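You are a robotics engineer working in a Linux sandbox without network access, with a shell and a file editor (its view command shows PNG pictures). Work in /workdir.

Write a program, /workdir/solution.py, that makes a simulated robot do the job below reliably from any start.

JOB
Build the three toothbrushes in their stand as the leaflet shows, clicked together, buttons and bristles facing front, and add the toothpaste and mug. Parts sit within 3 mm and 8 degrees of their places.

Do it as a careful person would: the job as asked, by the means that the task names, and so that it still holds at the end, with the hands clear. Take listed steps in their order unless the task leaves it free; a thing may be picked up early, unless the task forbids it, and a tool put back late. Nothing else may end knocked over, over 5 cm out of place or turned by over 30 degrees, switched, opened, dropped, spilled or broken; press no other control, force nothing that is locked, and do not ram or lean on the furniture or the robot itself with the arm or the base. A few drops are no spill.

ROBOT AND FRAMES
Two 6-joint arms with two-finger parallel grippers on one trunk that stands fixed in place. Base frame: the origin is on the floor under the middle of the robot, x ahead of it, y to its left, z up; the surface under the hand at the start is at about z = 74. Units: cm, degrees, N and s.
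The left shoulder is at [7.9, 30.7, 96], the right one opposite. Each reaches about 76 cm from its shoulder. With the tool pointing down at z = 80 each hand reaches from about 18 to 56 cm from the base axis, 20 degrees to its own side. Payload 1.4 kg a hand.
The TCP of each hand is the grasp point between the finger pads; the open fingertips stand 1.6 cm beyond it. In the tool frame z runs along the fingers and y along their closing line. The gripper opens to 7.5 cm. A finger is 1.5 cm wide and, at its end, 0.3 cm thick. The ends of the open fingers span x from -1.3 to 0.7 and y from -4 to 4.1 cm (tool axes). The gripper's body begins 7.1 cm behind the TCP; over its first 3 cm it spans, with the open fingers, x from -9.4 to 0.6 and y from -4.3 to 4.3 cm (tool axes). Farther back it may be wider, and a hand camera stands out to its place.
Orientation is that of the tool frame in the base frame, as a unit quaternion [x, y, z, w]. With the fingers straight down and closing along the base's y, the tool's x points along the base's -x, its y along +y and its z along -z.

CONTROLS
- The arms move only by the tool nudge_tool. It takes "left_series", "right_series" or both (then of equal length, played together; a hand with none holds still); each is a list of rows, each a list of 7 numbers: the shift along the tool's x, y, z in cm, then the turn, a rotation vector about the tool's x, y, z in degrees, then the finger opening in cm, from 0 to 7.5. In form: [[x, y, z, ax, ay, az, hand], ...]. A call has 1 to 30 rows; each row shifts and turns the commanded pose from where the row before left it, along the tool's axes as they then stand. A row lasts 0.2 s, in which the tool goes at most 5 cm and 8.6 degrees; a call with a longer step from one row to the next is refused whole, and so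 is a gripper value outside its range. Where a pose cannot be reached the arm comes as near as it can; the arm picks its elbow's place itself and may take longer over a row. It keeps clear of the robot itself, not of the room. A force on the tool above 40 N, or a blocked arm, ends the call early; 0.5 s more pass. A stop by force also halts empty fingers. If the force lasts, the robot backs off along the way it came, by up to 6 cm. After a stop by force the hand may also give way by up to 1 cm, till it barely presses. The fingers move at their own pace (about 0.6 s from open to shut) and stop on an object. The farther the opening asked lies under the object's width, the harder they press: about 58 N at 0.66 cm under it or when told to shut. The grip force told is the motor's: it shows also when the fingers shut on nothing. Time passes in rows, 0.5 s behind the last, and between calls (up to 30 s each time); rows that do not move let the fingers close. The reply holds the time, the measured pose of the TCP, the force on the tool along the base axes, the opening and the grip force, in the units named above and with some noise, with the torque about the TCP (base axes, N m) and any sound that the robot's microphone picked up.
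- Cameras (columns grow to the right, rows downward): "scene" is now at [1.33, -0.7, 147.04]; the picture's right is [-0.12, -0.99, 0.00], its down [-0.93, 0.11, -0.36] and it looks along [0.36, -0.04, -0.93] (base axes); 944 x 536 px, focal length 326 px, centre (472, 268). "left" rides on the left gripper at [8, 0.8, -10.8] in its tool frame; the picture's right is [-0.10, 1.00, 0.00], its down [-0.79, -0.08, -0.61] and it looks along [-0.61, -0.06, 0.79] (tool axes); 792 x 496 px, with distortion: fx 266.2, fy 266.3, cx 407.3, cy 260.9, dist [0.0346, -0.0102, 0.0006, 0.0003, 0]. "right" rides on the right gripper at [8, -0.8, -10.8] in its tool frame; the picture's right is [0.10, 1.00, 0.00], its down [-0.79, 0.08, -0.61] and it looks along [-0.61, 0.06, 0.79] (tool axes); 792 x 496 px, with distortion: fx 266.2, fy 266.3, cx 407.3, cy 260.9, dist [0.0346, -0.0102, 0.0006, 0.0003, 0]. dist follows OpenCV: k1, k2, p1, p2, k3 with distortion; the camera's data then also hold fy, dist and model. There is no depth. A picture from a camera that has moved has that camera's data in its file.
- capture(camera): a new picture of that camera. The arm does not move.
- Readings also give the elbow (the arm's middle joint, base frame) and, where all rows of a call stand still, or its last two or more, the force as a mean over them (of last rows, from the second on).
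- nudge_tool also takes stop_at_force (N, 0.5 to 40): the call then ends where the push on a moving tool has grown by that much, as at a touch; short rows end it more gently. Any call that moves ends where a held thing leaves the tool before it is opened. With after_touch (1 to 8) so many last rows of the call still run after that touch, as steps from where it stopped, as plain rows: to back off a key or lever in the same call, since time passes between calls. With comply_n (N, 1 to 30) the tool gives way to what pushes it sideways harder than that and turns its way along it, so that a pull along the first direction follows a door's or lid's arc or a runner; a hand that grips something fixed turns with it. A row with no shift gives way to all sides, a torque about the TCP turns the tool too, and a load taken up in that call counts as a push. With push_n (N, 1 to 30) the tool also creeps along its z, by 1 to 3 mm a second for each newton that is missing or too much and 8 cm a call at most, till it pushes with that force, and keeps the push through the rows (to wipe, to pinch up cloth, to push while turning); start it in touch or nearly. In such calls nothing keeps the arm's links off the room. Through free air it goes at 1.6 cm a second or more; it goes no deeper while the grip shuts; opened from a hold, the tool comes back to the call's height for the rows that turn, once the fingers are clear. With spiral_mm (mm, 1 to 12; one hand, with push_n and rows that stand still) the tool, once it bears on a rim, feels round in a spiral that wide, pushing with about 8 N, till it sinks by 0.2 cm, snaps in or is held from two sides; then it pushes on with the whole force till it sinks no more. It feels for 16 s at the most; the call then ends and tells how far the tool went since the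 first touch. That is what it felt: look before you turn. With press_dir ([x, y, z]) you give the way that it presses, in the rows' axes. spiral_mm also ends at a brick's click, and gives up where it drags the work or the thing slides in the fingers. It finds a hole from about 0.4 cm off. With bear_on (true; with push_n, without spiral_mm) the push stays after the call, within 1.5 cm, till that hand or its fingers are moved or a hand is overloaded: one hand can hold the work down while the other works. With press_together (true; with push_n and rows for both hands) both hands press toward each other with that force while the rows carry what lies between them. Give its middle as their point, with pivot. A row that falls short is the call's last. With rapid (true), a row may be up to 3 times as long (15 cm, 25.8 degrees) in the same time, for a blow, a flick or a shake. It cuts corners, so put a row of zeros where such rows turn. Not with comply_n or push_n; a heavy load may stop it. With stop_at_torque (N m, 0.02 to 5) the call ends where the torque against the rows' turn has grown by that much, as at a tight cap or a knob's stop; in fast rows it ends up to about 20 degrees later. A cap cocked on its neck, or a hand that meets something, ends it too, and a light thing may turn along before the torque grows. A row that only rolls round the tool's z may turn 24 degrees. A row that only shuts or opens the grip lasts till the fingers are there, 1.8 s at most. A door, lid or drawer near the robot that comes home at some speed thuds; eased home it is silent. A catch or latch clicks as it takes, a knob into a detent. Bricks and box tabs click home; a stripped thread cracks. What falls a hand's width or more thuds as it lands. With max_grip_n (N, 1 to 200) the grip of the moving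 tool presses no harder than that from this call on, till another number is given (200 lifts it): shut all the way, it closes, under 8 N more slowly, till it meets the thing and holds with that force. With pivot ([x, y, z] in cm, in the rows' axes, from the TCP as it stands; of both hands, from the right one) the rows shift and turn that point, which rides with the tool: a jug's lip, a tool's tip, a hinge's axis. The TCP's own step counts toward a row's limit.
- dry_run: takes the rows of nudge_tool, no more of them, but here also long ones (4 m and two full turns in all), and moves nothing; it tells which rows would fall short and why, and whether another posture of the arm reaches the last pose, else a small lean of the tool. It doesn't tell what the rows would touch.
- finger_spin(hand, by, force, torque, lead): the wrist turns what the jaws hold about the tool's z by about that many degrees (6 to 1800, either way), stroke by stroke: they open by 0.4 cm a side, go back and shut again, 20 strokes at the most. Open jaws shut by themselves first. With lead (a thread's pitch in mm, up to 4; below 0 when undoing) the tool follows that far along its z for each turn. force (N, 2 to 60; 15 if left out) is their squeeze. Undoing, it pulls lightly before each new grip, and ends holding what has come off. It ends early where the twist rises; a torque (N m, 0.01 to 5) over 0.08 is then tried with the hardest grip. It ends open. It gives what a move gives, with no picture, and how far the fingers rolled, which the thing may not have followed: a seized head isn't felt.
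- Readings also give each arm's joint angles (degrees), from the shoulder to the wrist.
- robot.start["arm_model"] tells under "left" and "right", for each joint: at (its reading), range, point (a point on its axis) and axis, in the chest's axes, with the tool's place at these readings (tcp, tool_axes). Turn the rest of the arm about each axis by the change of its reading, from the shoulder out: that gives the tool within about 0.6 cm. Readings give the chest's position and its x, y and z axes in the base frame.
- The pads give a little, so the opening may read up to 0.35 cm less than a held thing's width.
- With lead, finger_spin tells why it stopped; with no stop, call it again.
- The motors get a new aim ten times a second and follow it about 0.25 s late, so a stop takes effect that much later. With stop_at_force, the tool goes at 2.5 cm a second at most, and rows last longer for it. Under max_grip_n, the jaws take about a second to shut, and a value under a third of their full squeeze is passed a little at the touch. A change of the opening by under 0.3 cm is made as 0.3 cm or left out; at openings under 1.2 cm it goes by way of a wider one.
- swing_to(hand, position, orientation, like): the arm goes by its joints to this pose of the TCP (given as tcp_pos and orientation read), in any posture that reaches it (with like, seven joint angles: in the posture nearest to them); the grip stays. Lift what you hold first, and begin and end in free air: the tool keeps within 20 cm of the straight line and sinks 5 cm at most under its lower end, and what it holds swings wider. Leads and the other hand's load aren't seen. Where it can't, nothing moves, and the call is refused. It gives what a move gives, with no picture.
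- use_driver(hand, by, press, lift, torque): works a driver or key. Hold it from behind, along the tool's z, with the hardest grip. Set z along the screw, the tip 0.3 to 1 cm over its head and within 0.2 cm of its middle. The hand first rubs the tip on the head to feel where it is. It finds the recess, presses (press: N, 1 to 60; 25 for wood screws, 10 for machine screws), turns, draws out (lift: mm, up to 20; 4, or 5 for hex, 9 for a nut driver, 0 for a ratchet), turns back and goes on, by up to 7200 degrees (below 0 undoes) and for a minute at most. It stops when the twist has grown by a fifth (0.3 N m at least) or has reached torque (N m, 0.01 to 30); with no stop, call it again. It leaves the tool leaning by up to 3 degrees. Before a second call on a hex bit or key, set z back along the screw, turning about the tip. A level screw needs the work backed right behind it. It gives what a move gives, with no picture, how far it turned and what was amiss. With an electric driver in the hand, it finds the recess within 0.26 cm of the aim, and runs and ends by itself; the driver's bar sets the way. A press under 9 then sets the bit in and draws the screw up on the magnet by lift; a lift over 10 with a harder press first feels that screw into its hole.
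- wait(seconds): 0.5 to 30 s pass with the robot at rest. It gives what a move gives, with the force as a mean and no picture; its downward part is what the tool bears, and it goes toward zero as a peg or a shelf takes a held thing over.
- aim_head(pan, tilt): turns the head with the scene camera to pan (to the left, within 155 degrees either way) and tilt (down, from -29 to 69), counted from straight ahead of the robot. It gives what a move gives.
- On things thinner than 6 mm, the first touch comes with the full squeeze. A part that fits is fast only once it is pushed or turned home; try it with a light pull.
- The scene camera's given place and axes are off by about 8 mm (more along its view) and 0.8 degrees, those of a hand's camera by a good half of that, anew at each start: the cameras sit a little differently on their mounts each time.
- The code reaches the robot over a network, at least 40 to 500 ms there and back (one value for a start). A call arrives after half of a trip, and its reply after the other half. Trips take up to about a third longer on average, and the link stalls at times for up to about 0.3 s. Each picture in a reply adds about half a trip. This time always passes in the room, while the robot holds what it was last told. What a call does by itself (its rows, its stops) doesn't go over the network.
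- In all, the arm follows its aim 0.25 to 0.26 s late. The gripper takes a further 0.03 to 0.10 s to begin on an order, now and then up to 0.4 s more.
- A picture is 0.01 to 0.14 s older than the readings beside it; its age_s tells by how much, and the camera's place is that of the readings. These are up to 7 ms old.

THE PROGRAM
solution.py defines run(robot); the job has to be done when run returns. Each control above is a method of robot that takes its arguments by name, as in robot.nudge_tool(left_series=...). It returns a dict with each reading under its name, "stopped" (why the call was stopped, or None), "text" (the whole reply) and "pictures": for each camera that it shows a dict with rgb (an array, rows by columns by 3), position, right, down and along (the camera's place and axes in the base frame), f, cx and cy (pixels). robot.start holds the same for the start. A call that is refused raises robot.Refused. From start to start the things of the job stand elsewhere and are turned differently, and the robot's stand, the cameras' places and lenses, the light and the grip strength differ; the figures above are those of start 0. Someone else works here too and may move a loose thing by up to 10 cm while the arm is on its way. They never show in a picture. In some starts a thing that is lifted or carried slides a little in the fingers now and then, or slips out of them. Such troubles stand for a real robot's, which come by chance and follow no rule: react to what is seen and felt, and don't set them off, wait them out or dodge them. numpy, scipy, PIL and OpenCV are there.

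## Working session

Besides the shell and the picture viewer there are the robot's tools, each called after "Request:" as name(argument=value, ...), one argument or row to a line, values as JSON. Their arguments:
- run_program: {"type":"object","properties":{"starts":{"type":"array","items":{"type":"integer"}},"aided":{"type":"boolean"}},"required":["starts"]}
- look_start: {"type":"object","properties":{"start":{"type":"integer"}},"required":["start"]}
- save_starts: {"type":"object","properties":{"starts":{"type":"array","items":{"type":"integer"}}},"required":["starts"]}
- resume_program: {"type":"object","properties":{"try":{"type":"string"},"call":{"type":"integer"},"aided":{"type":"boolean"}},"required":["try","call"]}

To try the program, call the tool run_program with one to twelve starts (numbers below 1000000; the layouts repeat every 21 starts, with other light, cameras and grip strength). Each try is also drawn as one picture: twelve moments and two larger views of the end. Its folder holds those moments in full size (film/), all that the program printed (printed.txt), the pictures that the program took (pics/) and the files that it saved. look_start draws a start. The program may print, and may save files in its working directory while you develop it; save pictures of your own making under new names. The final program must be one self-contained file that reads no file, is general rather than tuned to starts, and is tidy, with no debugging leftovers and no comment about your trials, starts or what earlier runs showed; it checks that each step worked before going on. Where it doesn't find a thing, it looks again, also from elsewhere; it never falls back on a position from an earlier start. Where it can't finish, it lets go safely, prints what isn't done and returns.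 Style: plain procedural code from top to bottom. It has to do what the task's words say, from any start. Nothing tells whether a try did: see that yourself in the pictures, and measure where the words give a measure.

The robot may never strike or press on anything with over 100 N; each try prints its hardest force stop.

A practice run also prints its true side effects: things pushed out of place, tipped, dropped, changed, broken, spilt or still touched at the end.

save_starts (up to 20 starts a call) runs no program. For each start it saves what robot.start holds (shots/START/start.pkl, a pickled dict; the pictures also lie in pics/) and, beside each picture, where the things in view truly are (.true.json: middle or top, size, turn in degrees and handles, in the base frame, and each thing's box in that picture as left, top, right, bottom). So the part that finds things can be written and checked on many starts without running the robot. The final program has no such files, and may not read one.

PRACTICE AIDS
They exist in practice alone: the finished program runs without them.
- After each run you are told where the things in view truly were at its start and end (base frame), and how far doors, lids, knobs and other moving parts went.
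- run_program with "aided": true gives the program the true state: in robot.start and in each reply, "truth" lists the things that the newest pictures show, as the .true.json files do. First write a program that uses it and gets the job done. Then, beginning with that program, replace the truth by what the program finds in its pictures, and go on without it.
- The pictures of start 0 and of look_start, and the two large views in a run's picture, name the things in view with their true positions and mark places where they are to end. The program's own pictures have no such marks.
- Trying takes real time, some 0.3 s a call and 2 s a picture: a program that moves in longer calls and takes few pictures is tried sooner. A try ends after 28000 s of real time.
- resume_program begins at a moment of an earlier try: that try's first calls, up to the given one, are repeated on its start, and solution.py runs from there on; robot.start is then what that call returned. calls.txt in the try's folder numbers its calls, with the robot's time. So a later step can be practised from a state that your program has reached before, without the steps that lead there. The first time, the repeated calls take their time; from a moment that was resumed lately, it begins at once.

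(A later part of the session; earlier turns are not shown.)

```bash
cd /workdir/dev; cat src/80_work.py
```

```text
# ---------------------------------------------------------------- taking a part

def pinch_height(held):
    """How far over its foot a part is between the finger pads."""
    return carry(inv(held), [[0, 0, 0.4]])[0, 2]


def shape_in_hand(thing, held):
    """A held part's shape: the tube gives between the fingers."""
    if thing["kind"] != "tube":
        return thing["shape"]
    squeeze = inv(held) @ np.diag([1, TUBE_SQUEEZE, 1, 1]) @ held
    return [solid(carry(squeeze, piece["points"]), piece["colour"]) for piece in thing["shape"]]


def see_load(world, arm, view):
    """Measures how the part sits in the hand. Returns whether it is still there.

    A part that fits badly may have slid down or swung between the pads; that is believed only as
    far as the picture settles it.
    """
    thing, held = arm["load"]
    if arm["width"] < 0.4:
        return False
    blockers = [*in_the_way(world, view, thing), (view["tool"], shadow_shape(arm["width"]))]
    pose, shape, yaw = view["tool"] @ held, shape_in_hand(thing, held), 1 if thing["kind"] in ("motor", "tube") else 0.01
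    frame = pose @ shift([0, 0, pinch_height(held)]) @ spin(2, yaw_of(inv(held) @ spin(2, 90)) - 90)
    best, spread = fit(view, shape, pose, [0.05, 0.15, 0.06, 2, 0.4, yaw], 0.6, blockers, frame), np.array(SLIP_SPREAD)
    for drop, swing in SLIPS * int(best["share"] < 0.88):
        slipped = lifted(frame, -drop) @ spin(1, swing)
        seen = fit(view, shape, slipped @ inv(frame) @ pose, spread, 1.0, blockers, slipped)
        if seen["count"]:
            step, doubt = step_between(frame, seen["pose"] @ inv(pose) @ frame), narrowed(spread, seen)
            seen["share"] -= 0.1 + 0.02 * drop + 0.007 * abs(step[4]) * doubt[4]
            if seen["share"] > best["share"] and doubt[2] < 0.16 and (frame[:3, :3] @ step[:3])[2] < 0.4:
                best = seen
    if best["share"] > 0.35:
        arm["load"] = (thing, inv(view["tool"]) @ best["pose"])
    return True


def reach_for(world, thing, leg):
    """Brings the open fingers around a part, by sight. Returns the last picture, or None if that failed."""
    arm, expected = leg["arm"], thing["pose"]
    arm["leg"] = leg
    if not travel(world, arm, joints_for(arm, expected @ leg["clear"]), leg["opening"], settle=True):
        return None
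    view = look(arm)
    on_peg = thing["pegged"] and see_board(world, view)
    if not see_part(world, view, thing, 0.9 if on_peg else 2.0):
        thing["rough"] = True
        relocate(world, view, thing)
        return None
    if norm((thing["pose"] - expected)[:3, 3]) > 2:
        return None
    way = [thing["pose"] @ leg["clear"]]
    for allowed in (1, 1, 1.5, 2.5):
        if not slide(arm, [*way, lifted(thing["pose"], -0.15 * fallen(thing)) @ leg["tool"]]):
            break
        view, way = look(arm), []
        if not see_part(world, view, thing, 0.6, by_colour=False) and not see_part(world, view, thing, 1.5):
            break
        miss = step_between(lifted(thing["pose"], -0.15 * fallen(thing)) @ leg["tool"], view["tool"])
        if norm(miss[:3]) < 0.25 * allowed and norm(miss[3:]) < 3 * allowed:
            return view
    let_go(arm)
    return None


def take(world, thing, leg):
    """Grips a part and lifts it. Returns whether it is in the hand."""
    arm, view = leg["arm"], reach_for(world, thing, leg)
    if view is None:
        return False
    set_fingers(arm, 0, thing["force"])
    if fallen(thing):
        gripped = 0.65 * leg["width"] - 0.2 < arm["width"] < leg["width"] + 0.6
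    else:
        gripped = abs(arm["width"] + 0.1 - leg["width"]) < 0.45
    if not gripped:
        thing["rough"] = not thing["pegged"]
        let_go(arm)
        return False
    held = inv(view["tool"]) @ thing["pose"]
    arm["load"] = (thing, shift([0, -carry(held, [[0, 0, pinch_height(held)]])[0, 1], 0]) @ held)
    thing["pegged"] = thing["clicked"] = arm["clicked"] = False
    slide(arm, [lifted(tool_at(arm), LIFT)], 1.0, False)
    if not see_load(world, arm, look(arm)):
        give_up_load(world, arm)
        return False
    short = LIFT - (tool_at(arm) @ arm["load"][1] - thing["pose"])[2, 3]
    if short > 1.1:
        slide(arm, [lifted(tool_at(arm), short + 0.3)], 1.0, False)
    return True


def let_go(arm):
    """Opens the fingers and draws the hand clear of the part."""
    tool, leg = tool_at(arm), arm["leg"]
    play(arm, [arm["aim"]] * 3, leg["opening"])
    if arm["adrift"]:
        play(arm, arm["aim"] + tremor(np.linspace(3, 0, 7)))
        arm["lag"] = arm["aim"] - arm["joints"]
    arm["load"] = None
    slide(arm, [tool, tool @ inv(leg["tool"]) @ leg["clear"]], 1.5, False)


def give_up_load(world, arm):
    """Opens the fingers and draws the hand up after a part has slipped; the part has to be found again.

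    The tube may still hang by its thin crimp, so where there is room the hand first goes down to its height.
    """
    thing, tip = arm["load"][0], carry(tool_at(arm), [[0, 0, 1.6]])[0]
    thing.update(pose=None, last_seen=tip, stalls=0)
    arm["load"] = None
    low = lifted(tool_at(arm), min(TABLE + SIZES["tube"][2] - tip[2], 0))
    if (thing["kind"] == "tube" and min(gap_to(other, [*tip[:2], TABLE]) for other in others(world)) > 2
            and least_gap(world, arm, joints_for(arm, low[None]), 0)[0] > 0.5):
        slide(arm, [low], 1.0, False)
    play(arm, [arm["aim"]] * 3, arm["leg"]["opening"])
    slide(arm, [lifted(tool_at(arm), 5)], 1.5, False)


# ---------------------------------------------------------------- putting a part in its place

def see_seat(world, arm, view):
    """Where the held part's seat is as a hand's picture shows it, by the stand and the part below; or None."""
    thing, held = arm["load"]
    stand, base, seat = world["stand"], base_of(world, thing), seat_of(world, thing)
    load = (view["tool"] @ held, thing["shape"])
    frame, spread = shift(carry(seat, [[0, 0, thing["rim"] - thing["home"]]])[0]), np.array([0.3, 0.3, 0.2, 0.3, 0.3, 0.4])
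    seen = fit(view, stand["shape"], stand["pose"], spread, 1.0, [load, *in_the_way(world, view, thing, stand)], frame)
    error = np.eye(4)
    if seen["share"] > 0.55:
        error, spread = seen["pose"] @ inv(stand["pose"]), narrowed(spread, seen)
    if base is not None:
        pose = error @ seat_of(world, base)
        below = fit(view, base["shape"], pose, np.hypot(spread, [0.1, 0.1, 0.03, 0.3, 0.3, 1.5]), 0.3 + 2 * spread[:2].max(),
                    [load, *in_the_way(world, view, thing, base)], error @ frame)
        if below["share"] > 0.45:
            return shift(((below["pose"] @ inv(pose) - np.eye(4)) @ error @ frame)[:3, 3]) @ error @ seat
    return error @ seat if seen["share"] > 0.55 else None


def follow_stand(world, arm, view):
    """Looks for a stand that has shifted in a hand's picture, and gives it its new pose."""
    stand, (thing, held) = world["stand"], arm["load"]
    blockers = [(view["tool"] @ held, thing["shape"]), *in_the_way(world, view, thing, stand)]
    seen = fit(view, stand["shape"], stand["pose"], [1.5, 1.5, 0.2, 0.3, 0.3, 3], 3.0, blockers)
    if seen["share"] > 0.6 and seen["count"] > 60:
        move_slab(world, stand, upright([*seen["pose"][:2, 3], TABLE], yaw_of(seen["pose"])))


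def foot_over(arm, seat):
    """The held part's foot beside its seat's axis (x, y) and over the table (z)."""
    thing, held = arm["load"]
    return (inv(seat) @ tool_at(arm) @ held)[:3, 3] + [0, 0, thing["home"]]


def tool_for(arm, seat, height):
    """The tool's pose that has the held part's foot on its seat's axis at a height over the table."""
    thing, held = arm["load"]
    return seat @ shift([0, 0, height - thing["home"]]) @ inv(held)


def can_seat(world, arm, seat):
    """Whether the hand has room to bring the part home as it now sits in the fingers."""
    thing = arm["load"][0]
    joints = joints_for(arm, tool_for(arm, seat, thing["release"])[None])
    gaps = clearance(arm, joints, hand_balls(arm["width"]), others(world, thing, base_of(world, thing), world["stand"]))
    return joint_room(joints)[0] > 0 and gaps.min() > 0


def line_up(world, arm, turn, known):
    """Brings the held part close over its seat. Returns the seat's pose, or None if that failed.

    A seat that is out of view is taken to be where it is known to be, if it is.
    """
    thing, seats = arm["load"][0], []
    for number in range(2):
        view = look(arm)
        if not see_load(world, arm, view):
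            return None
        seat = see_seat(world, arm, view)
        if seat is None or norm((seat - seat_of(world, thing))[:2, 3]) > 1.5:
            follow_stand(world, arm, view)
            seat = see_seat(world, arm, view)
        known = known if seat is None else seat @ turn
        if known is None or not can_seat(world, arm, seat_of(world, thing) @ turn):
            return None
        seats.append(known)
        if number == 0 and not slide(arm, [tool_for(arm, known, thing["hover"])]):
            return None
    return seats[1] @ motion(0.4 * step_between(seats[1], seats[0]))


def creep(arm, seat):
    """Lowers the held part under a light push for as long as it gives way. Returns where its foot ends.

    The tube would swing under a push, so it is only lowered.
    """
    thing = arm["load"][0]
    height = thing["rim"]
    if thing["kind"] == "tube":
        sink(arm, tool_for(arm, seat, height - 1))
        return foot_over(arm, seat)
    for _ in range(3):
        sink(arm, tool_for(arm, seat, height - 0.3), 1.5)
        before, height = height, foot_over(arm, seat)[2]
        if not thing["rim"] - DEEP < height < before - 0.2 or arm["clicked"] or arm["adrift"]:
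            break
    return foot_over(arm, seat)


def press_home(arm, seat):
    """Pushes the held part straight down, harder each time, until it snaps in. Returns whether it did."""
    home, newton = joints_for(arm, tool_for(arm, seat, arm["load"][0]["home"])) + arm["lag"], give(arm, 1)
    play(arm, np.linspace(arm["aim"], home + 3 * newton, 7)[1:])
    for push in PUSHES:
        if not arm["clicked"]:
            forces = np.linspace(3, push, 5)
            play(arm, home + np.outer([*forces, *forces[::-1]], newton), rapid=True)
    if not arm["adrift"]:
        play(arm, np.linspace(arm["aim"], home, 4)[1:])
    return arm["clicked"]


def try_spot(arm, seat, offset):
    """Lowers the held part at one spot over its seat and, if it goes in there, brings it home. Returns whether it did."""
    thing = arm["load"][0]
    guess = shift(spin(2, yaw_of(tool_at(arm) @ FINGERS_DOWN))[:3, :2] @ offset) @ seat
    way = [lifted(tool_at(arm), thing["hover"] - foot_over(arm, seat)[2]), tool_for(arm, guess, thing["hover"])]
    if not slide(arm, way) or arm["width"] < 0.4:
        return False
    foot = creep(arm, guess)
    beside = norm(foot[:2]) > 0.9 or (thing["kind"] == "head" and foot[2] < thing["rim"] - DEEP)
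    if arm["width"] < 0.4 or ((foot[2] > thing["entered"] or beside) and not arm["clicked"]):
        return False
    found = guess @ shift([*foot[:2] / 3, 0])
    if thing["kind"] in PEG_ROWS:
        return press_home(arm, found)
    sink(arm, tool_for(arm, found, thing["release"]), 0.5)
    return foot_over(arm, seat)[2] < thing["release"] + 0.55


def back_out(arm, seat):
    """Lifts the held part straight up if it is low over its seat. Returns whether it is clear of the seat."""
    for _ in range(4):
        foot = foot_over(arm, seat)
        short = arm["load"][0]["hover"] + 1 - foot[2]
        if short < 0.7 or norm(foot[:2]) > 4:
            return True
        slide(arm, [lifted(tool_at(arm), short)], 1.0)
        if arm["adrift"]:
            anchor(arm)
    return short < 1.5


def insert(world, thing, leg):
    """Carries the held part to its seat and puts it in. Returns the seat as this arm saw it, or None if that failed.

    The tube swings in the fingers when it meets the rim, so it is lined up anew each time. If it
    meets the rim lower than expected, it is nearer to the camera than it seemed, and is led ahead.
    """
    arm, is_tube, seat, lead = leg["arm"], thing["kind"] == "tube", None, 0
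    over = tool_for(arm, seat_of(world, thing) @ leg["goal"], thing["hover"] + 1.3)
    if not travel(world, arm, joints_for(arm, over), settle=True):
        return None
    for offsets in TUBE_FEELS if is_tube else FEELS:
        seat = line_up(world, arm, leg["goal"], seat)
        if seat is None:
            return None
        for offset in offsets:
            if try_spot(arm, seat, offset + [lead, 0]):
                return seat
            if arm["width"] < 0.4:
                return None
            if arm["adrift"]:
                break
        lead = is_tube * np.clip(thing["rim"] - 0.08 - foot_over(arm, seat)[2], -0.3, 0.3)
        if not back_out(arm, seat):
            break
    return None


def set_down(world, arm, spot):
    """Lowers the held part onto the table. Returns whether it got there."""
    thing = arm["load"][0]
    arrived = travel(world, arm, joints_for(arm, lifted(spot, 2.0) @ inv(arm["load"][1])), settle=True)
    if not arrived or not see_load(world, arm, look(arm)):
        return False
    held = arm["load"][1]
    slide(arm, [lifted(spot, 0.6) @ inv(held)])
    sink(arm, lifted(spot, -0.25) @ inv(held))
    pose, was_down = tool_at(arm) @ held, fallen(thing)
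    if tilt_of(spot) > 45:
        thing.update(pose=pose, rough=True)
    else:
        thing.update(pose=upright([*pose[:2, 3], TABLE], yaw_of(pose)), yaw_doubt=180 if was_down else 2)
    return arm["width"] > 0.4


def put_aside(world, arm):
    """Sets the held part down on a free spot that the hand reaches with its present grip, or else where it came from.

    A part that doesn't come off its seat is left there.
    """
    thing, leg = arm["load"][0], arm["leg"]
    if not back_out(arm, seat_of(world, thing)):
        thing.update(pose=tool_at(arm) @ arm["load"][1], rough=True)
        return
    for _ in range(3):
        tool, spots = inv(arm["load"][1]), free_spots(world, thing, fallen(thing))
        grip = dict(tool=tool[None], clear=(tool @ inv(leg["tool"]) @ leg["clear"])[None], opening=np.array([leg["opening"]]))
        costs = grip_costs(world, thing, spots, grip, LIFT)[:, list(SIDE).index(arm["hand"]), 0]
        costs += norm(spots[:, :3, 3] - tool_at(arm)[:3, 3], axis=1) / 20
        spot = spots[costs.argmin()] if np.isfinite(costs).any() else thing["pose"]
        if set_down(world, arm, spot) or arm["width"] < 0.4:
            return
        thing["misses"].append((arm["hand"], spot @ tool))


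def sits_right(world, thing):
    """Whether a part is all the way down in its seat, rightly turned, and has clicked if it has to."""
    step = step_between(seat_of(world, thing), thing["pose"])
    turned = thing["kind"] == "tube" and (thing["yaw_doubt"] > 6 or abs(wrap(step[5], 180)) > 5.5)
    return at_seat(world, thing) and (thing["clicked"] if thing["kind"] in PEG_ROWS else step[2] < 0.5 and not turned)


def see_home(world, arm, thing, error):
    """Checks by sight that a part that was let go in its seat has come to rest there.

    error is how far off this arm saw the seat.
    """
    view = look(arm)
    view.update(pose=inv(error) @ view["pose"], robot=[(inv(error) @ pose, shape) for pose, shape in view["robot"]])
    thing["yaw_doubt"] = 4
    there = in_sleeve(world, view, thing) if thing["kind"] == "battery" else see_part(world, view, thing, 0.8)
    thing["rough"] = not there
    return there and sits_right(world, thing)


def face_front(world, head, leg):
    """Checks which way a finished brush faces, and twists it a little if two pictures agree that it is askew."""
    arm, seat = leg["arm"], head["pose"]
    views = [look(arm)]
    first, second = see_askew(world, views[0], head), None
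    if first is None or not 5 < abs(first) < 20:
        return
    while second is None and len(views) < 4:
        views.append(look_at(world, head, carry(seat, [[0, 0, MARK_HEIGHTS["head"]]])[0], 4, (0, 15, 30), views))
        if views[-1] is None:
            return
        second = see_askew(world, views[-1], head)
    if second is None or abs(second - first) > 5 or abs(second) < 4:
        return
    head["pose"] = seat @ spin(2, first)
    make_room(world, arm)
    if reach_for(world, head, leg) is not None:
        set_fingers(arm, 0)
        slide(arm, [head["pose"] @ spin(2, -0.75 * first) @ inv(head["pose"]) @ tool_at(arm)])
        let_go(arm)
    head.update(pose=seat, rough=False)


def do_leg(world, thing, leg):
    """Takes a part and brings it to its seat or to a spot on the table. Returns whether that got anywhere."""
    arm, start = leg["arm"], thing["pose"]
    make_room(world, arm)
    if not take(world, thing, leg):
        thing["misses"].append((arm["hand"], start @ leg["tool"]))
        return False
    survey(world)
    goal = seat_of(world, thing) @ leg["goal"] if leg["to_seat"] else leg["goal"]
    seat = insert(world, thing, leg) if leg["to_seat"] else None
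    done = seat is not None if leg["to_seat"] else set_down(world, arm, goal)
    if not done and arm["width"] > 0.4:
        thing["misses"].append((arm["hand"], goal @ leg["tool"]))
        put_aside(world, arm)
    if not done and arm["width"] < 0.4:
        give_up_load(world, arm)
        return True
    let_go(arm)
    if seat is not None:
        thing.update(pose=seat_of(world, thing) @ leg["goal"], clicked=arm["clicked"])
        thing["placed"] = thing["clicked"] or see_home(world, arm, thing, seat @ inv(thing["pose"]))
    if thing["kind"] == "head" and thing["placed"]:
        face_front(world, thing, leg)
    return done
```

```bash
cd /workdir/dev; cat src/75_survey.py src/90_run.py
```

```text
# ---------------------------------------------------------------- keeping track of things

def move_slab(world, slab, pose):
    """Gives the stand, the board or the block a new pose, along with the parts on it."""
    for thing in world["parts"]:
        if thing["pose"] is not None and dict(stand=thing["placed"], board=thing["pegged"]).get(slab["kind"]):
            thing["pose"] = pose @ inv(slab["pose"]) @ thing["pose"]
    slab["pose"] = pose


def gone(world, view, thing):
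    """Whether the head's picture has a thing's place in plain view, and the thing isn't there."""
    whole = outline(view, thing["shape"], thing["pose"], (), 1.5)
    line = outline(view, thing["shape"], thing["pose"], in_the_way(world, view, thing), 1.5)
    if len(line["points"]) < max(8, 0.7 * len(whole["points"])):
        return False
    return sweep(view, line, 4, 1, 1.2)[1] < 0.22


def relocate(world, view, thing):
    """Looks all over a picture for a part that isn't where it was. Returns whether it is found."""
    pose = find_loose(world, view, thing)
    if pose is not None:
        thing.update(pose=pose, rough=True)
    return pose is not None


def survey(world):
    """Checks with the head's camera that everything is still in its place, and looks for what is not."""
    view, held = scene_view(world), [arm["load"][0] for arm in world["arms"] if arm["load"]]
    lost = [thing for thing in others(world, world["leaflet"], *held) if not thing["rough"] and gone(world, view, thing)]
    if not lost:
        return
    make_room(world)
    view = scene_view(world)
    for thing in lost:
        if not gone(world, view, thing):
            continue
        if thing["kind"] in PARTS:
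            thing.update(placed=False, rough=True)
            relocate(world, view, thing)
        elif (pose := find_slab(view, thing, others(world, thing, *world["parts"]))) is not None:
            turn = wrap(yaw_of(pose) - yaw_of(thing["pose"]), 180)
            move_slab(world, thing, upright(pose[:3, 3], yaw_of(thing["pose"]) + turn))


def in_sleeve(world, view, battery):
    """Whether a hand's picture shows a battery all the way down in its sleeve: the mouth filled, and no green over it."""
    sleeve = base_of(world, battery)
    blockers = in_the_way(world, view, sleeve, battery)
    body = fit(view, sleeve["shape"][:2], seat_of(world, sleeve), [0.3, 0.3, 0.12, 0.3, 0.3, 0.01], 1.0, blockers)
    mouth = fit(view, sleeve["shape"][2:], body["pose"], [0.03, 0.03, 0.03, 0.3, 0.3, 0.01], 0, blockers)
    return (body["share"] > 0.45 and 0 < mouth["share"] < 0.87
            and colour_along(view, body["pose"], (5.7, 6.4), battery["colour"]) < 0.5)


def search(world, thing):
    """Looks for a part whose place is unknown: with the head, then with the hands, place by place.

    A battery that was last seen near its sleeve may have dropped into it.
    """
    seat = seat_of(world, thing)
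    if thing["kind"] == "battery" and norm(thing["last_seen"][:2] - seat[:2, 3]) < 4:
        view = look_at(world, thing, seat[:3, 3] + [0, 0, 4.5], 5, (15, 30, 45), [])
        if view is not None and in_sleeve(world, view, thing):
            thing.update(pose=seat, rough=False)
            return True
    make_room(world)
    if relocate(world, scene_view(world), thing):
        return True
    places = table_grid((36, 61), (-45, 46), 22.0).reshape(-1, 3)
    for place in sorted(places, key=lambda place: norm(place - thing["last_seen"])):
        view = look_at(world, thing, place, 22, (0, 15, 30, 45), [], (0, 60, -60)[thing["stalls"] % 3])
        if view is not None and relocate(world, view, thing):
            return True
    return False


def look_at(world, thing, point, distance, pitches, views, heading=None):
    """A hand's picture of a point from a side that the views haven't had, or along a heading; or None."""
    turn, pitch = np.reshape(np.meshgrid(range(-180, 180, 15), pitches), (2, -1))
    tool = hand_pose(np.zeros(3), turn, pitch) @ shift([0, 0, -distance])
    grips = dict(tool=tool, clear=tool, opening=np.full(len(turn), 7.3))
    costs = grip_costs(world, thing, shift([point]), grips, 0)
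    for number, arm in enumerate(world["arms"]):
        for view in views:
            unlike = norm(unit((tool @ arm["mount"])[:, :3, 3]) - unit(view["pose"][:3, 3] - point), axis=1)
            costs[0, number] += 6 * np.exp(-(unlike / 0.7) ** 2) + (view["hand"] != arm["hand"])
    if heading is not None:
        costs += (wrap(turn - heading) / 25) ** 2
    leg = cheapest(world, costs, grips)
    if leg is None:
        return None
    make_room(world, leg["arm"])
    travel(world, leg["arm"], joints_for(leg["arm"], shift(point) @ leg["tool"]), leg["opening"])
    return look(leg["arm"])


def fit_views(world, views, thing, pose):
    """Fits a part to pictures from several sides at once. Returns how well it fits, and its pose."""
    spread = np.array([1.0, 1.0, 0.8, 8, 8, 8] if tilt_of(pose) > 1 else [1.0, 1.0, 0.8, 3, 3, 0.01])
    prior, camera_doubt = np.diag(spread ** -2), np.diag(np.repeat([0.12, 0.5], 3) ** 2)
    for search in (2.0, 0.7):
        frame, firm, pull = shift(middle_of(thing, pose)), prior, np.zeros(6)
        fits = [fit(view, thing["shape"], pose, spread, search, in_the_way(world, view, thing), frame) for view in views]
        for seen in fits:
            if seen["share"] > 0.35:
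                trust = inv(np.eye(6) + seen["firm"] @ camera_doubt)
                firm = firm + trust @ seen["firm"]
                pull = pull + trust @ (seen["firm"] + prior) @ step_between(frame, seen["pose"] @ inv(pose) @ frame)
        pose = frame @ motion(np.linalg.solve(firm, pull)) @ inv(frame) @ pose
    fits = [fit(view, thing["shape"], pose, [0.15, 0.15, 0.15, 1, 1, 1], 0.3, in_the_way(world, view, thing), frame)
            for view in views]
    return np.mean([seen["share"] * shows_colour(world, view, thing, pose) for view, seen in zip(views, fits)]), pose


def come_to_rest(world, thing, pose):
    """A measured pose, set onto what the part stands or lies on if it is nearly there."""
    on_side, middle = tilt_of(pose) > 12, middle_of(thing, pose)
    if not on_side:
        pose = upright(middle - [0, 0, SIZES[thing["kind"]][2] / 2], yaw_of(pose))
    gaps = (middle[2] - SIZES[thing["kind"]][3] if on_side else pose[2, 3]) - TABLE - floors_at(world, thing, middle)
    gap = min(gaps, key=abs)
    return lifted(pose, -gap) if abs(gap) < 0.6 and (not on_side or abs(tilt_of(pose) - 90) < 7) else pose


def inspect(world, thing):
    """Looks at a part from two sides to learn just how it stands or lies. Returns whether it is there."""
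    views, before = [], thing["pose"]
    guesses = [before] + [seat_of(world, thing)] * int(norm((before - seat_of(world, thing))[:2, 3]) < 8)
    for _ in range(2):
        view = look_at(world, thing, middle_of(thing), 6 + SIZES[thing["kind"]][2] / 2, (0, 15, 30, 45, 55), views)
        if view is None:
            break
        views.append(view)
        guesses += [pose for pose in guess_poses(world, view, thing) if norm((pose - before)[:2, 3]) < 18][:5]
    rolls = (0, 90, 180, 270) if thing["kind"] == "head" else (0,)
    fits = [fit_views(world, views, thing, pose @ spin(2, roll)) for pose in guesses for roll in rolls if views]
    share, pose = max(fits, key=lambda result: result[0], default=(0, None))
    if share < 0.35:
        thing.update(pose=None, last_seen=before[:3, 3], pegged=False)
        return False
    if thing["pegged"] and norm((pose - before)[:3, 3]) < 1:
        thing.update(pose=before, rough=False)
    else:
        thing.update(pose=come_to_rest(world, thing, pose), rough=False, pegged=False, yaw_doubt=180)
    return True


def see_turn(world, view, thing):
    """Which way a standing part faces, by its button, bristles or crimp in a hand's picture.

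    Returns the turn and its doubt, or None.
    """
    blockers, body, mark = in_the_way(world, view, thing), thing["shape"][:-1], thing["shape"][-1:]
    if thing["kind"] == "tube":
        body, mark = mark, body
    pose = fit(view, body, thing["pose"], [0.4, 0.4, 0.12, 0.3, 0.3, 0.01], 1.0, blockers)["pose"]
    best = (0.3, None)
    for turned in pose @ spin(2, np.arange(0, TURN_PERIOD[thing["kind"]], 8)):
        line = outline(view, mark, turned, [*blockers, (pose, body)], 1.5)
        if len(line["points"]) > 20:
            best = max(best, (sweep(view, line, 1)[1], turned), key=lambda option: option[0])
    if best[1] is None:
        return None
    spread = np.array([0.1, 0.1, 0.12, 0.3, 0.3, 8])
    seen = fit(view, thing["shape"], best[1], spread, 0, blockers)
    return (yaw_of(seen["pose"]), 1 + 2 * narrowed(spread, seen)[5]) if seen["share"] > 0.55 else None


def find_turn(world, thing):
    """Looks at a standing part from one side after another until its turn is known. Returns whether it is."""
    kind, place, views, readings = thing["kind"], thing["pose"][:3, 3], [], []
    while thing["yaw_doubt"] > 3 and len(views) < 6:
        facing = yaw_of(thing["pose"]) + 90 if readings and kind == "motor" else None
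        view = look_at(world, thing, place + [0, 0, MARK_HEIGHTS[kind]], 5,
                       (0, 15, 30, 45, 55) if kind == "tube" else (15, 25, 35, 45, 55), views, facing)
        if view is None:
            break
        views.append(view)
        readings += filter(None, [see_turn(world, view, thing)])
        for yaw, _ in readings:
            offsets, doubts = wrap(np.array(readings)[:, 0] - yaw, TURN_PERIOD[kind]), np.array(readings)[:, 1]
            weights = (abs(offsets) < 10) / doubts ** 2
            if weights.sum() ** -0.5 < thing["yaw_doubt"]:
                thing.update(pose=upright(place, yaw + offsets @ weights / weights.sum()), yaw_doubt=weights.sum() ** -0.5)
    return thing["yaw_doubt"] < 6


def see_part(world, view, thing, search, by_colour=True):
    """Fits a part that stands or lies near its known pose to a hand's picture. Returns whether it is there.

    Its size in the picture tells little about its distance, so a fit that leaves its height counts less.
    """
    yaw = 3 if fallen(thing) else min(thing["yaw_doubt"], 10) if thing["kind"] in TURN_PERIOD else 0.01
    blockers, best = in_the_way(world, view, thing), dict(share=0.55)
    for reach, height in ((0, 0.12), (search, 0.12), (search, 0.02)):
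        spread = np.array([search / 3, search / 3, height, 0.3, 0.3, yaw])
        seen = fit(view, thing["shape"], thing["pose"], spread, reach, blockers, shift(middle_of(thing)))
        seen["share"] -= max(abs((seen["pose"] - thing["pose"])[2, 3]) - 0.3, 0)
        if seen["share"] > best["share"] and (not by_colour or shows_colour(world, view, thing, seen["pose"])):
            best = dict(seen, doubt=1 + 2 * narrowed(spread, seen)[5])
    if "pose" in best:
        thing.update(pose=best["pose"], yaw_doubt=min(thing["yaw_doubt"], best["doubt"]))
    return "pose" in best


def shows_colour(world, view, thing, pose):
    """Whether a picture has a part's colour where that would be in view with the part at a pose."""
    own = [piece for piece in thing["shape"] if piece["colour"] == thing["colour"]]
    rest = [piece for piece in thing["shape"] if piece["colour"] != thing["colour"]]
    points = np.concatenate([np.linspace(piece["middle"], piece["points"][::3], 5, endpoint=False) for piece in own], 1)
    points = carry(pose, points.reshape(-1, 3))
    pixels, blockers = project(view, points), [(pose, rest), *in_the_way(world, view, thing)]
    shown = in_picture(view, pixels) & ~hidden(view["pose"][:3, 3], points, blockers)
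    return likeness(sample(view["rgb"], pixels[None]), thing["colour"], view["wood"])[0] @ shown > 0.2 * shown.sum()


def see_board(world, view):
    """Sharpens the board's pose, and with it the poses of the parts on its pegs. Returns whether it is seen."""
    board = world["board"]
    seen = fit(view, board["shape"], board["pose"], [0.7, 0.7, 0.2, 0.3, 0.3, 2], 1.5, in_the_way(world, view))
    if seen["share"] < 0.5 or seen["count"] < 50:
        return False
    board["pose"] = upright([*seen["pose"][:2, 3], TABLE], yaw_of(seen["pose"]))
    for thing in world["parts"]:
        if thing["pegged"] and thing["pose"] is not None:
            thing["pose"] = min(pegs_of(board["pose"], thing["kind"]), key=lambda peg: norm((peg - thing["pose"])[:3, 3]))
    return True


def see_askew(world, view, head):
    """By how many degrees a head on its motor unit is off the front, or None if the picture doesn't tell."""
    spread, pose = np.array([0.3, 0.3, 0.3, 0.5, 0.5, 10]), head["pose"]
    for search in (1.0, 0):
        seen = fit(view, head["shape"], pose, spread, search, in_the_way(world, view, head), pose @ shift([0, 0, 5]))
        pose = seen["pose"]
    return yaw_of(inv(head["pose"]) @ pose) if seen["share"] > 0.72 and narrowed(spread, seen)[5] < 2 else None
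# ---------------------------------------------------------------- the job

def is_due(world, thing):
    """Whether the parts that come before this one in its brush are in place."""
    return all(other["placed"] for other in world["parts"]
               if other.get("hole") == thing.get("hole") and other["home"] < thing["home"])


def next_part(world):
    """The part to work on: one that is lost or has fallen, or else one of the leaflet's earliest open step.

    Before the brushes grow tall, the parts of the last step are made sure to stay within reach.
    """
    todo = [thing for thing in world["parts"]
            if not thing["placed"] and thing["tries"] < MOST_TRIES and thing["stalls"] < MOST_STALLS]
    upset = [thing for thing in todo if thing["pose"] is None or thing["rough"] or fallen(thing)]
    for thing in upset:
        if thing["stalls"] < 2:
            return thing
    for kinds in STEPS:
        for thing in todo:
            if "motor" in kinds and not thing["reachable"] and thing["stalls"] < 2:
                return thing
        due = [thing for thing in todo if thing["kind"] in kinds and is_due(world, thing)]
        due = [thing for thing in due if thing["stalls"] == min(other["stalls"] for other in due)]
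        if due:
            return next((thing for thing in due if any(thing is other for other in upset)), None) or best_order(world, due)[1][0]
    return None


def work_on(world, thing):
    """Does what a part needs next: finding, a closer look or a carry. Returns whether that got anywhere."""
    if thing["pose"] is None:
        return search(world, thing)
    if thing["rough"]:
        return inspect(world, thing)
    if thing["kind"] in TURN_PERIOD and thing["yaw_doubt"] >= 6 and not fallen(thing):
        return find_turn(world, thing)
    if sits_right(world, thing):
        thing["placed"] = True
        return True
    if not thing["reachable"] and not fallen(thing):
        leg = plan_early_leg(world, thing)
        thing["reachable"] = leg is None or thing["stalls"] > 1
        return thing["reachable"] or do_leg(world, thing, leg)
    leg = plan_leg(world, thing)
    return leg is not None and do_leg(world, thing, leg)


def get_ready(world):
    """Clears the head's view, finds the things and measures the arms. Returns whether the job can begin."""
    for arm in world["arms"]:
        glide(arm, [PARKED[arm["hand"]]])
    for pan, tilt in ((0, 55), (0, 63), (20, 55), (-20, 55)):
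        world["robot"].aim_head(pan=pan, tilt=tilt)
        if first_survey(world, scene_view(world)):
            break
    else:
        return False
    for arm in world["arms"]:
        calibrate(world, arm)
        make_room(world)
    return any(arm["ready"] for arm in world["arms"])


def work_through(world):
    """Works on one part after another. A step that breaks off counts as one that got nowhere."""
    while True:
        survey(world)
        thing = next_part(world)
        if thing is None:
            return
        thing["tries"] += 1
        try:
            thing["stalls"] += not work_on(world, thing)
        except (world["robot"].Refused, ValueError) as trouble:
            print(f"A step with the {name_of(thing)} broke off: {trouble}")
            thing["stalls"] += 1
            for arm in world["arms"]:
                if arm["load"]:
                    put_aside(world, arm)
                    let_go(arm)


def name_of(thing):
    return f"{thing.get('hole', '')} {thing['kind']}".strip()


def run(robot):
    """Does the job, and then goes over it once more with the arms out of the head's view."""
    world = new_world(robot)
    ready = get_ready(world)
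    for _ in range(2 * ready):
        work_through(world)
        make_room(world)
    left = [name_of(thing) for thing in world["parts"] if not thing["placed"]]
    print("Not in place: " + ", ".join(left) if left else "All parts are in place.")
```

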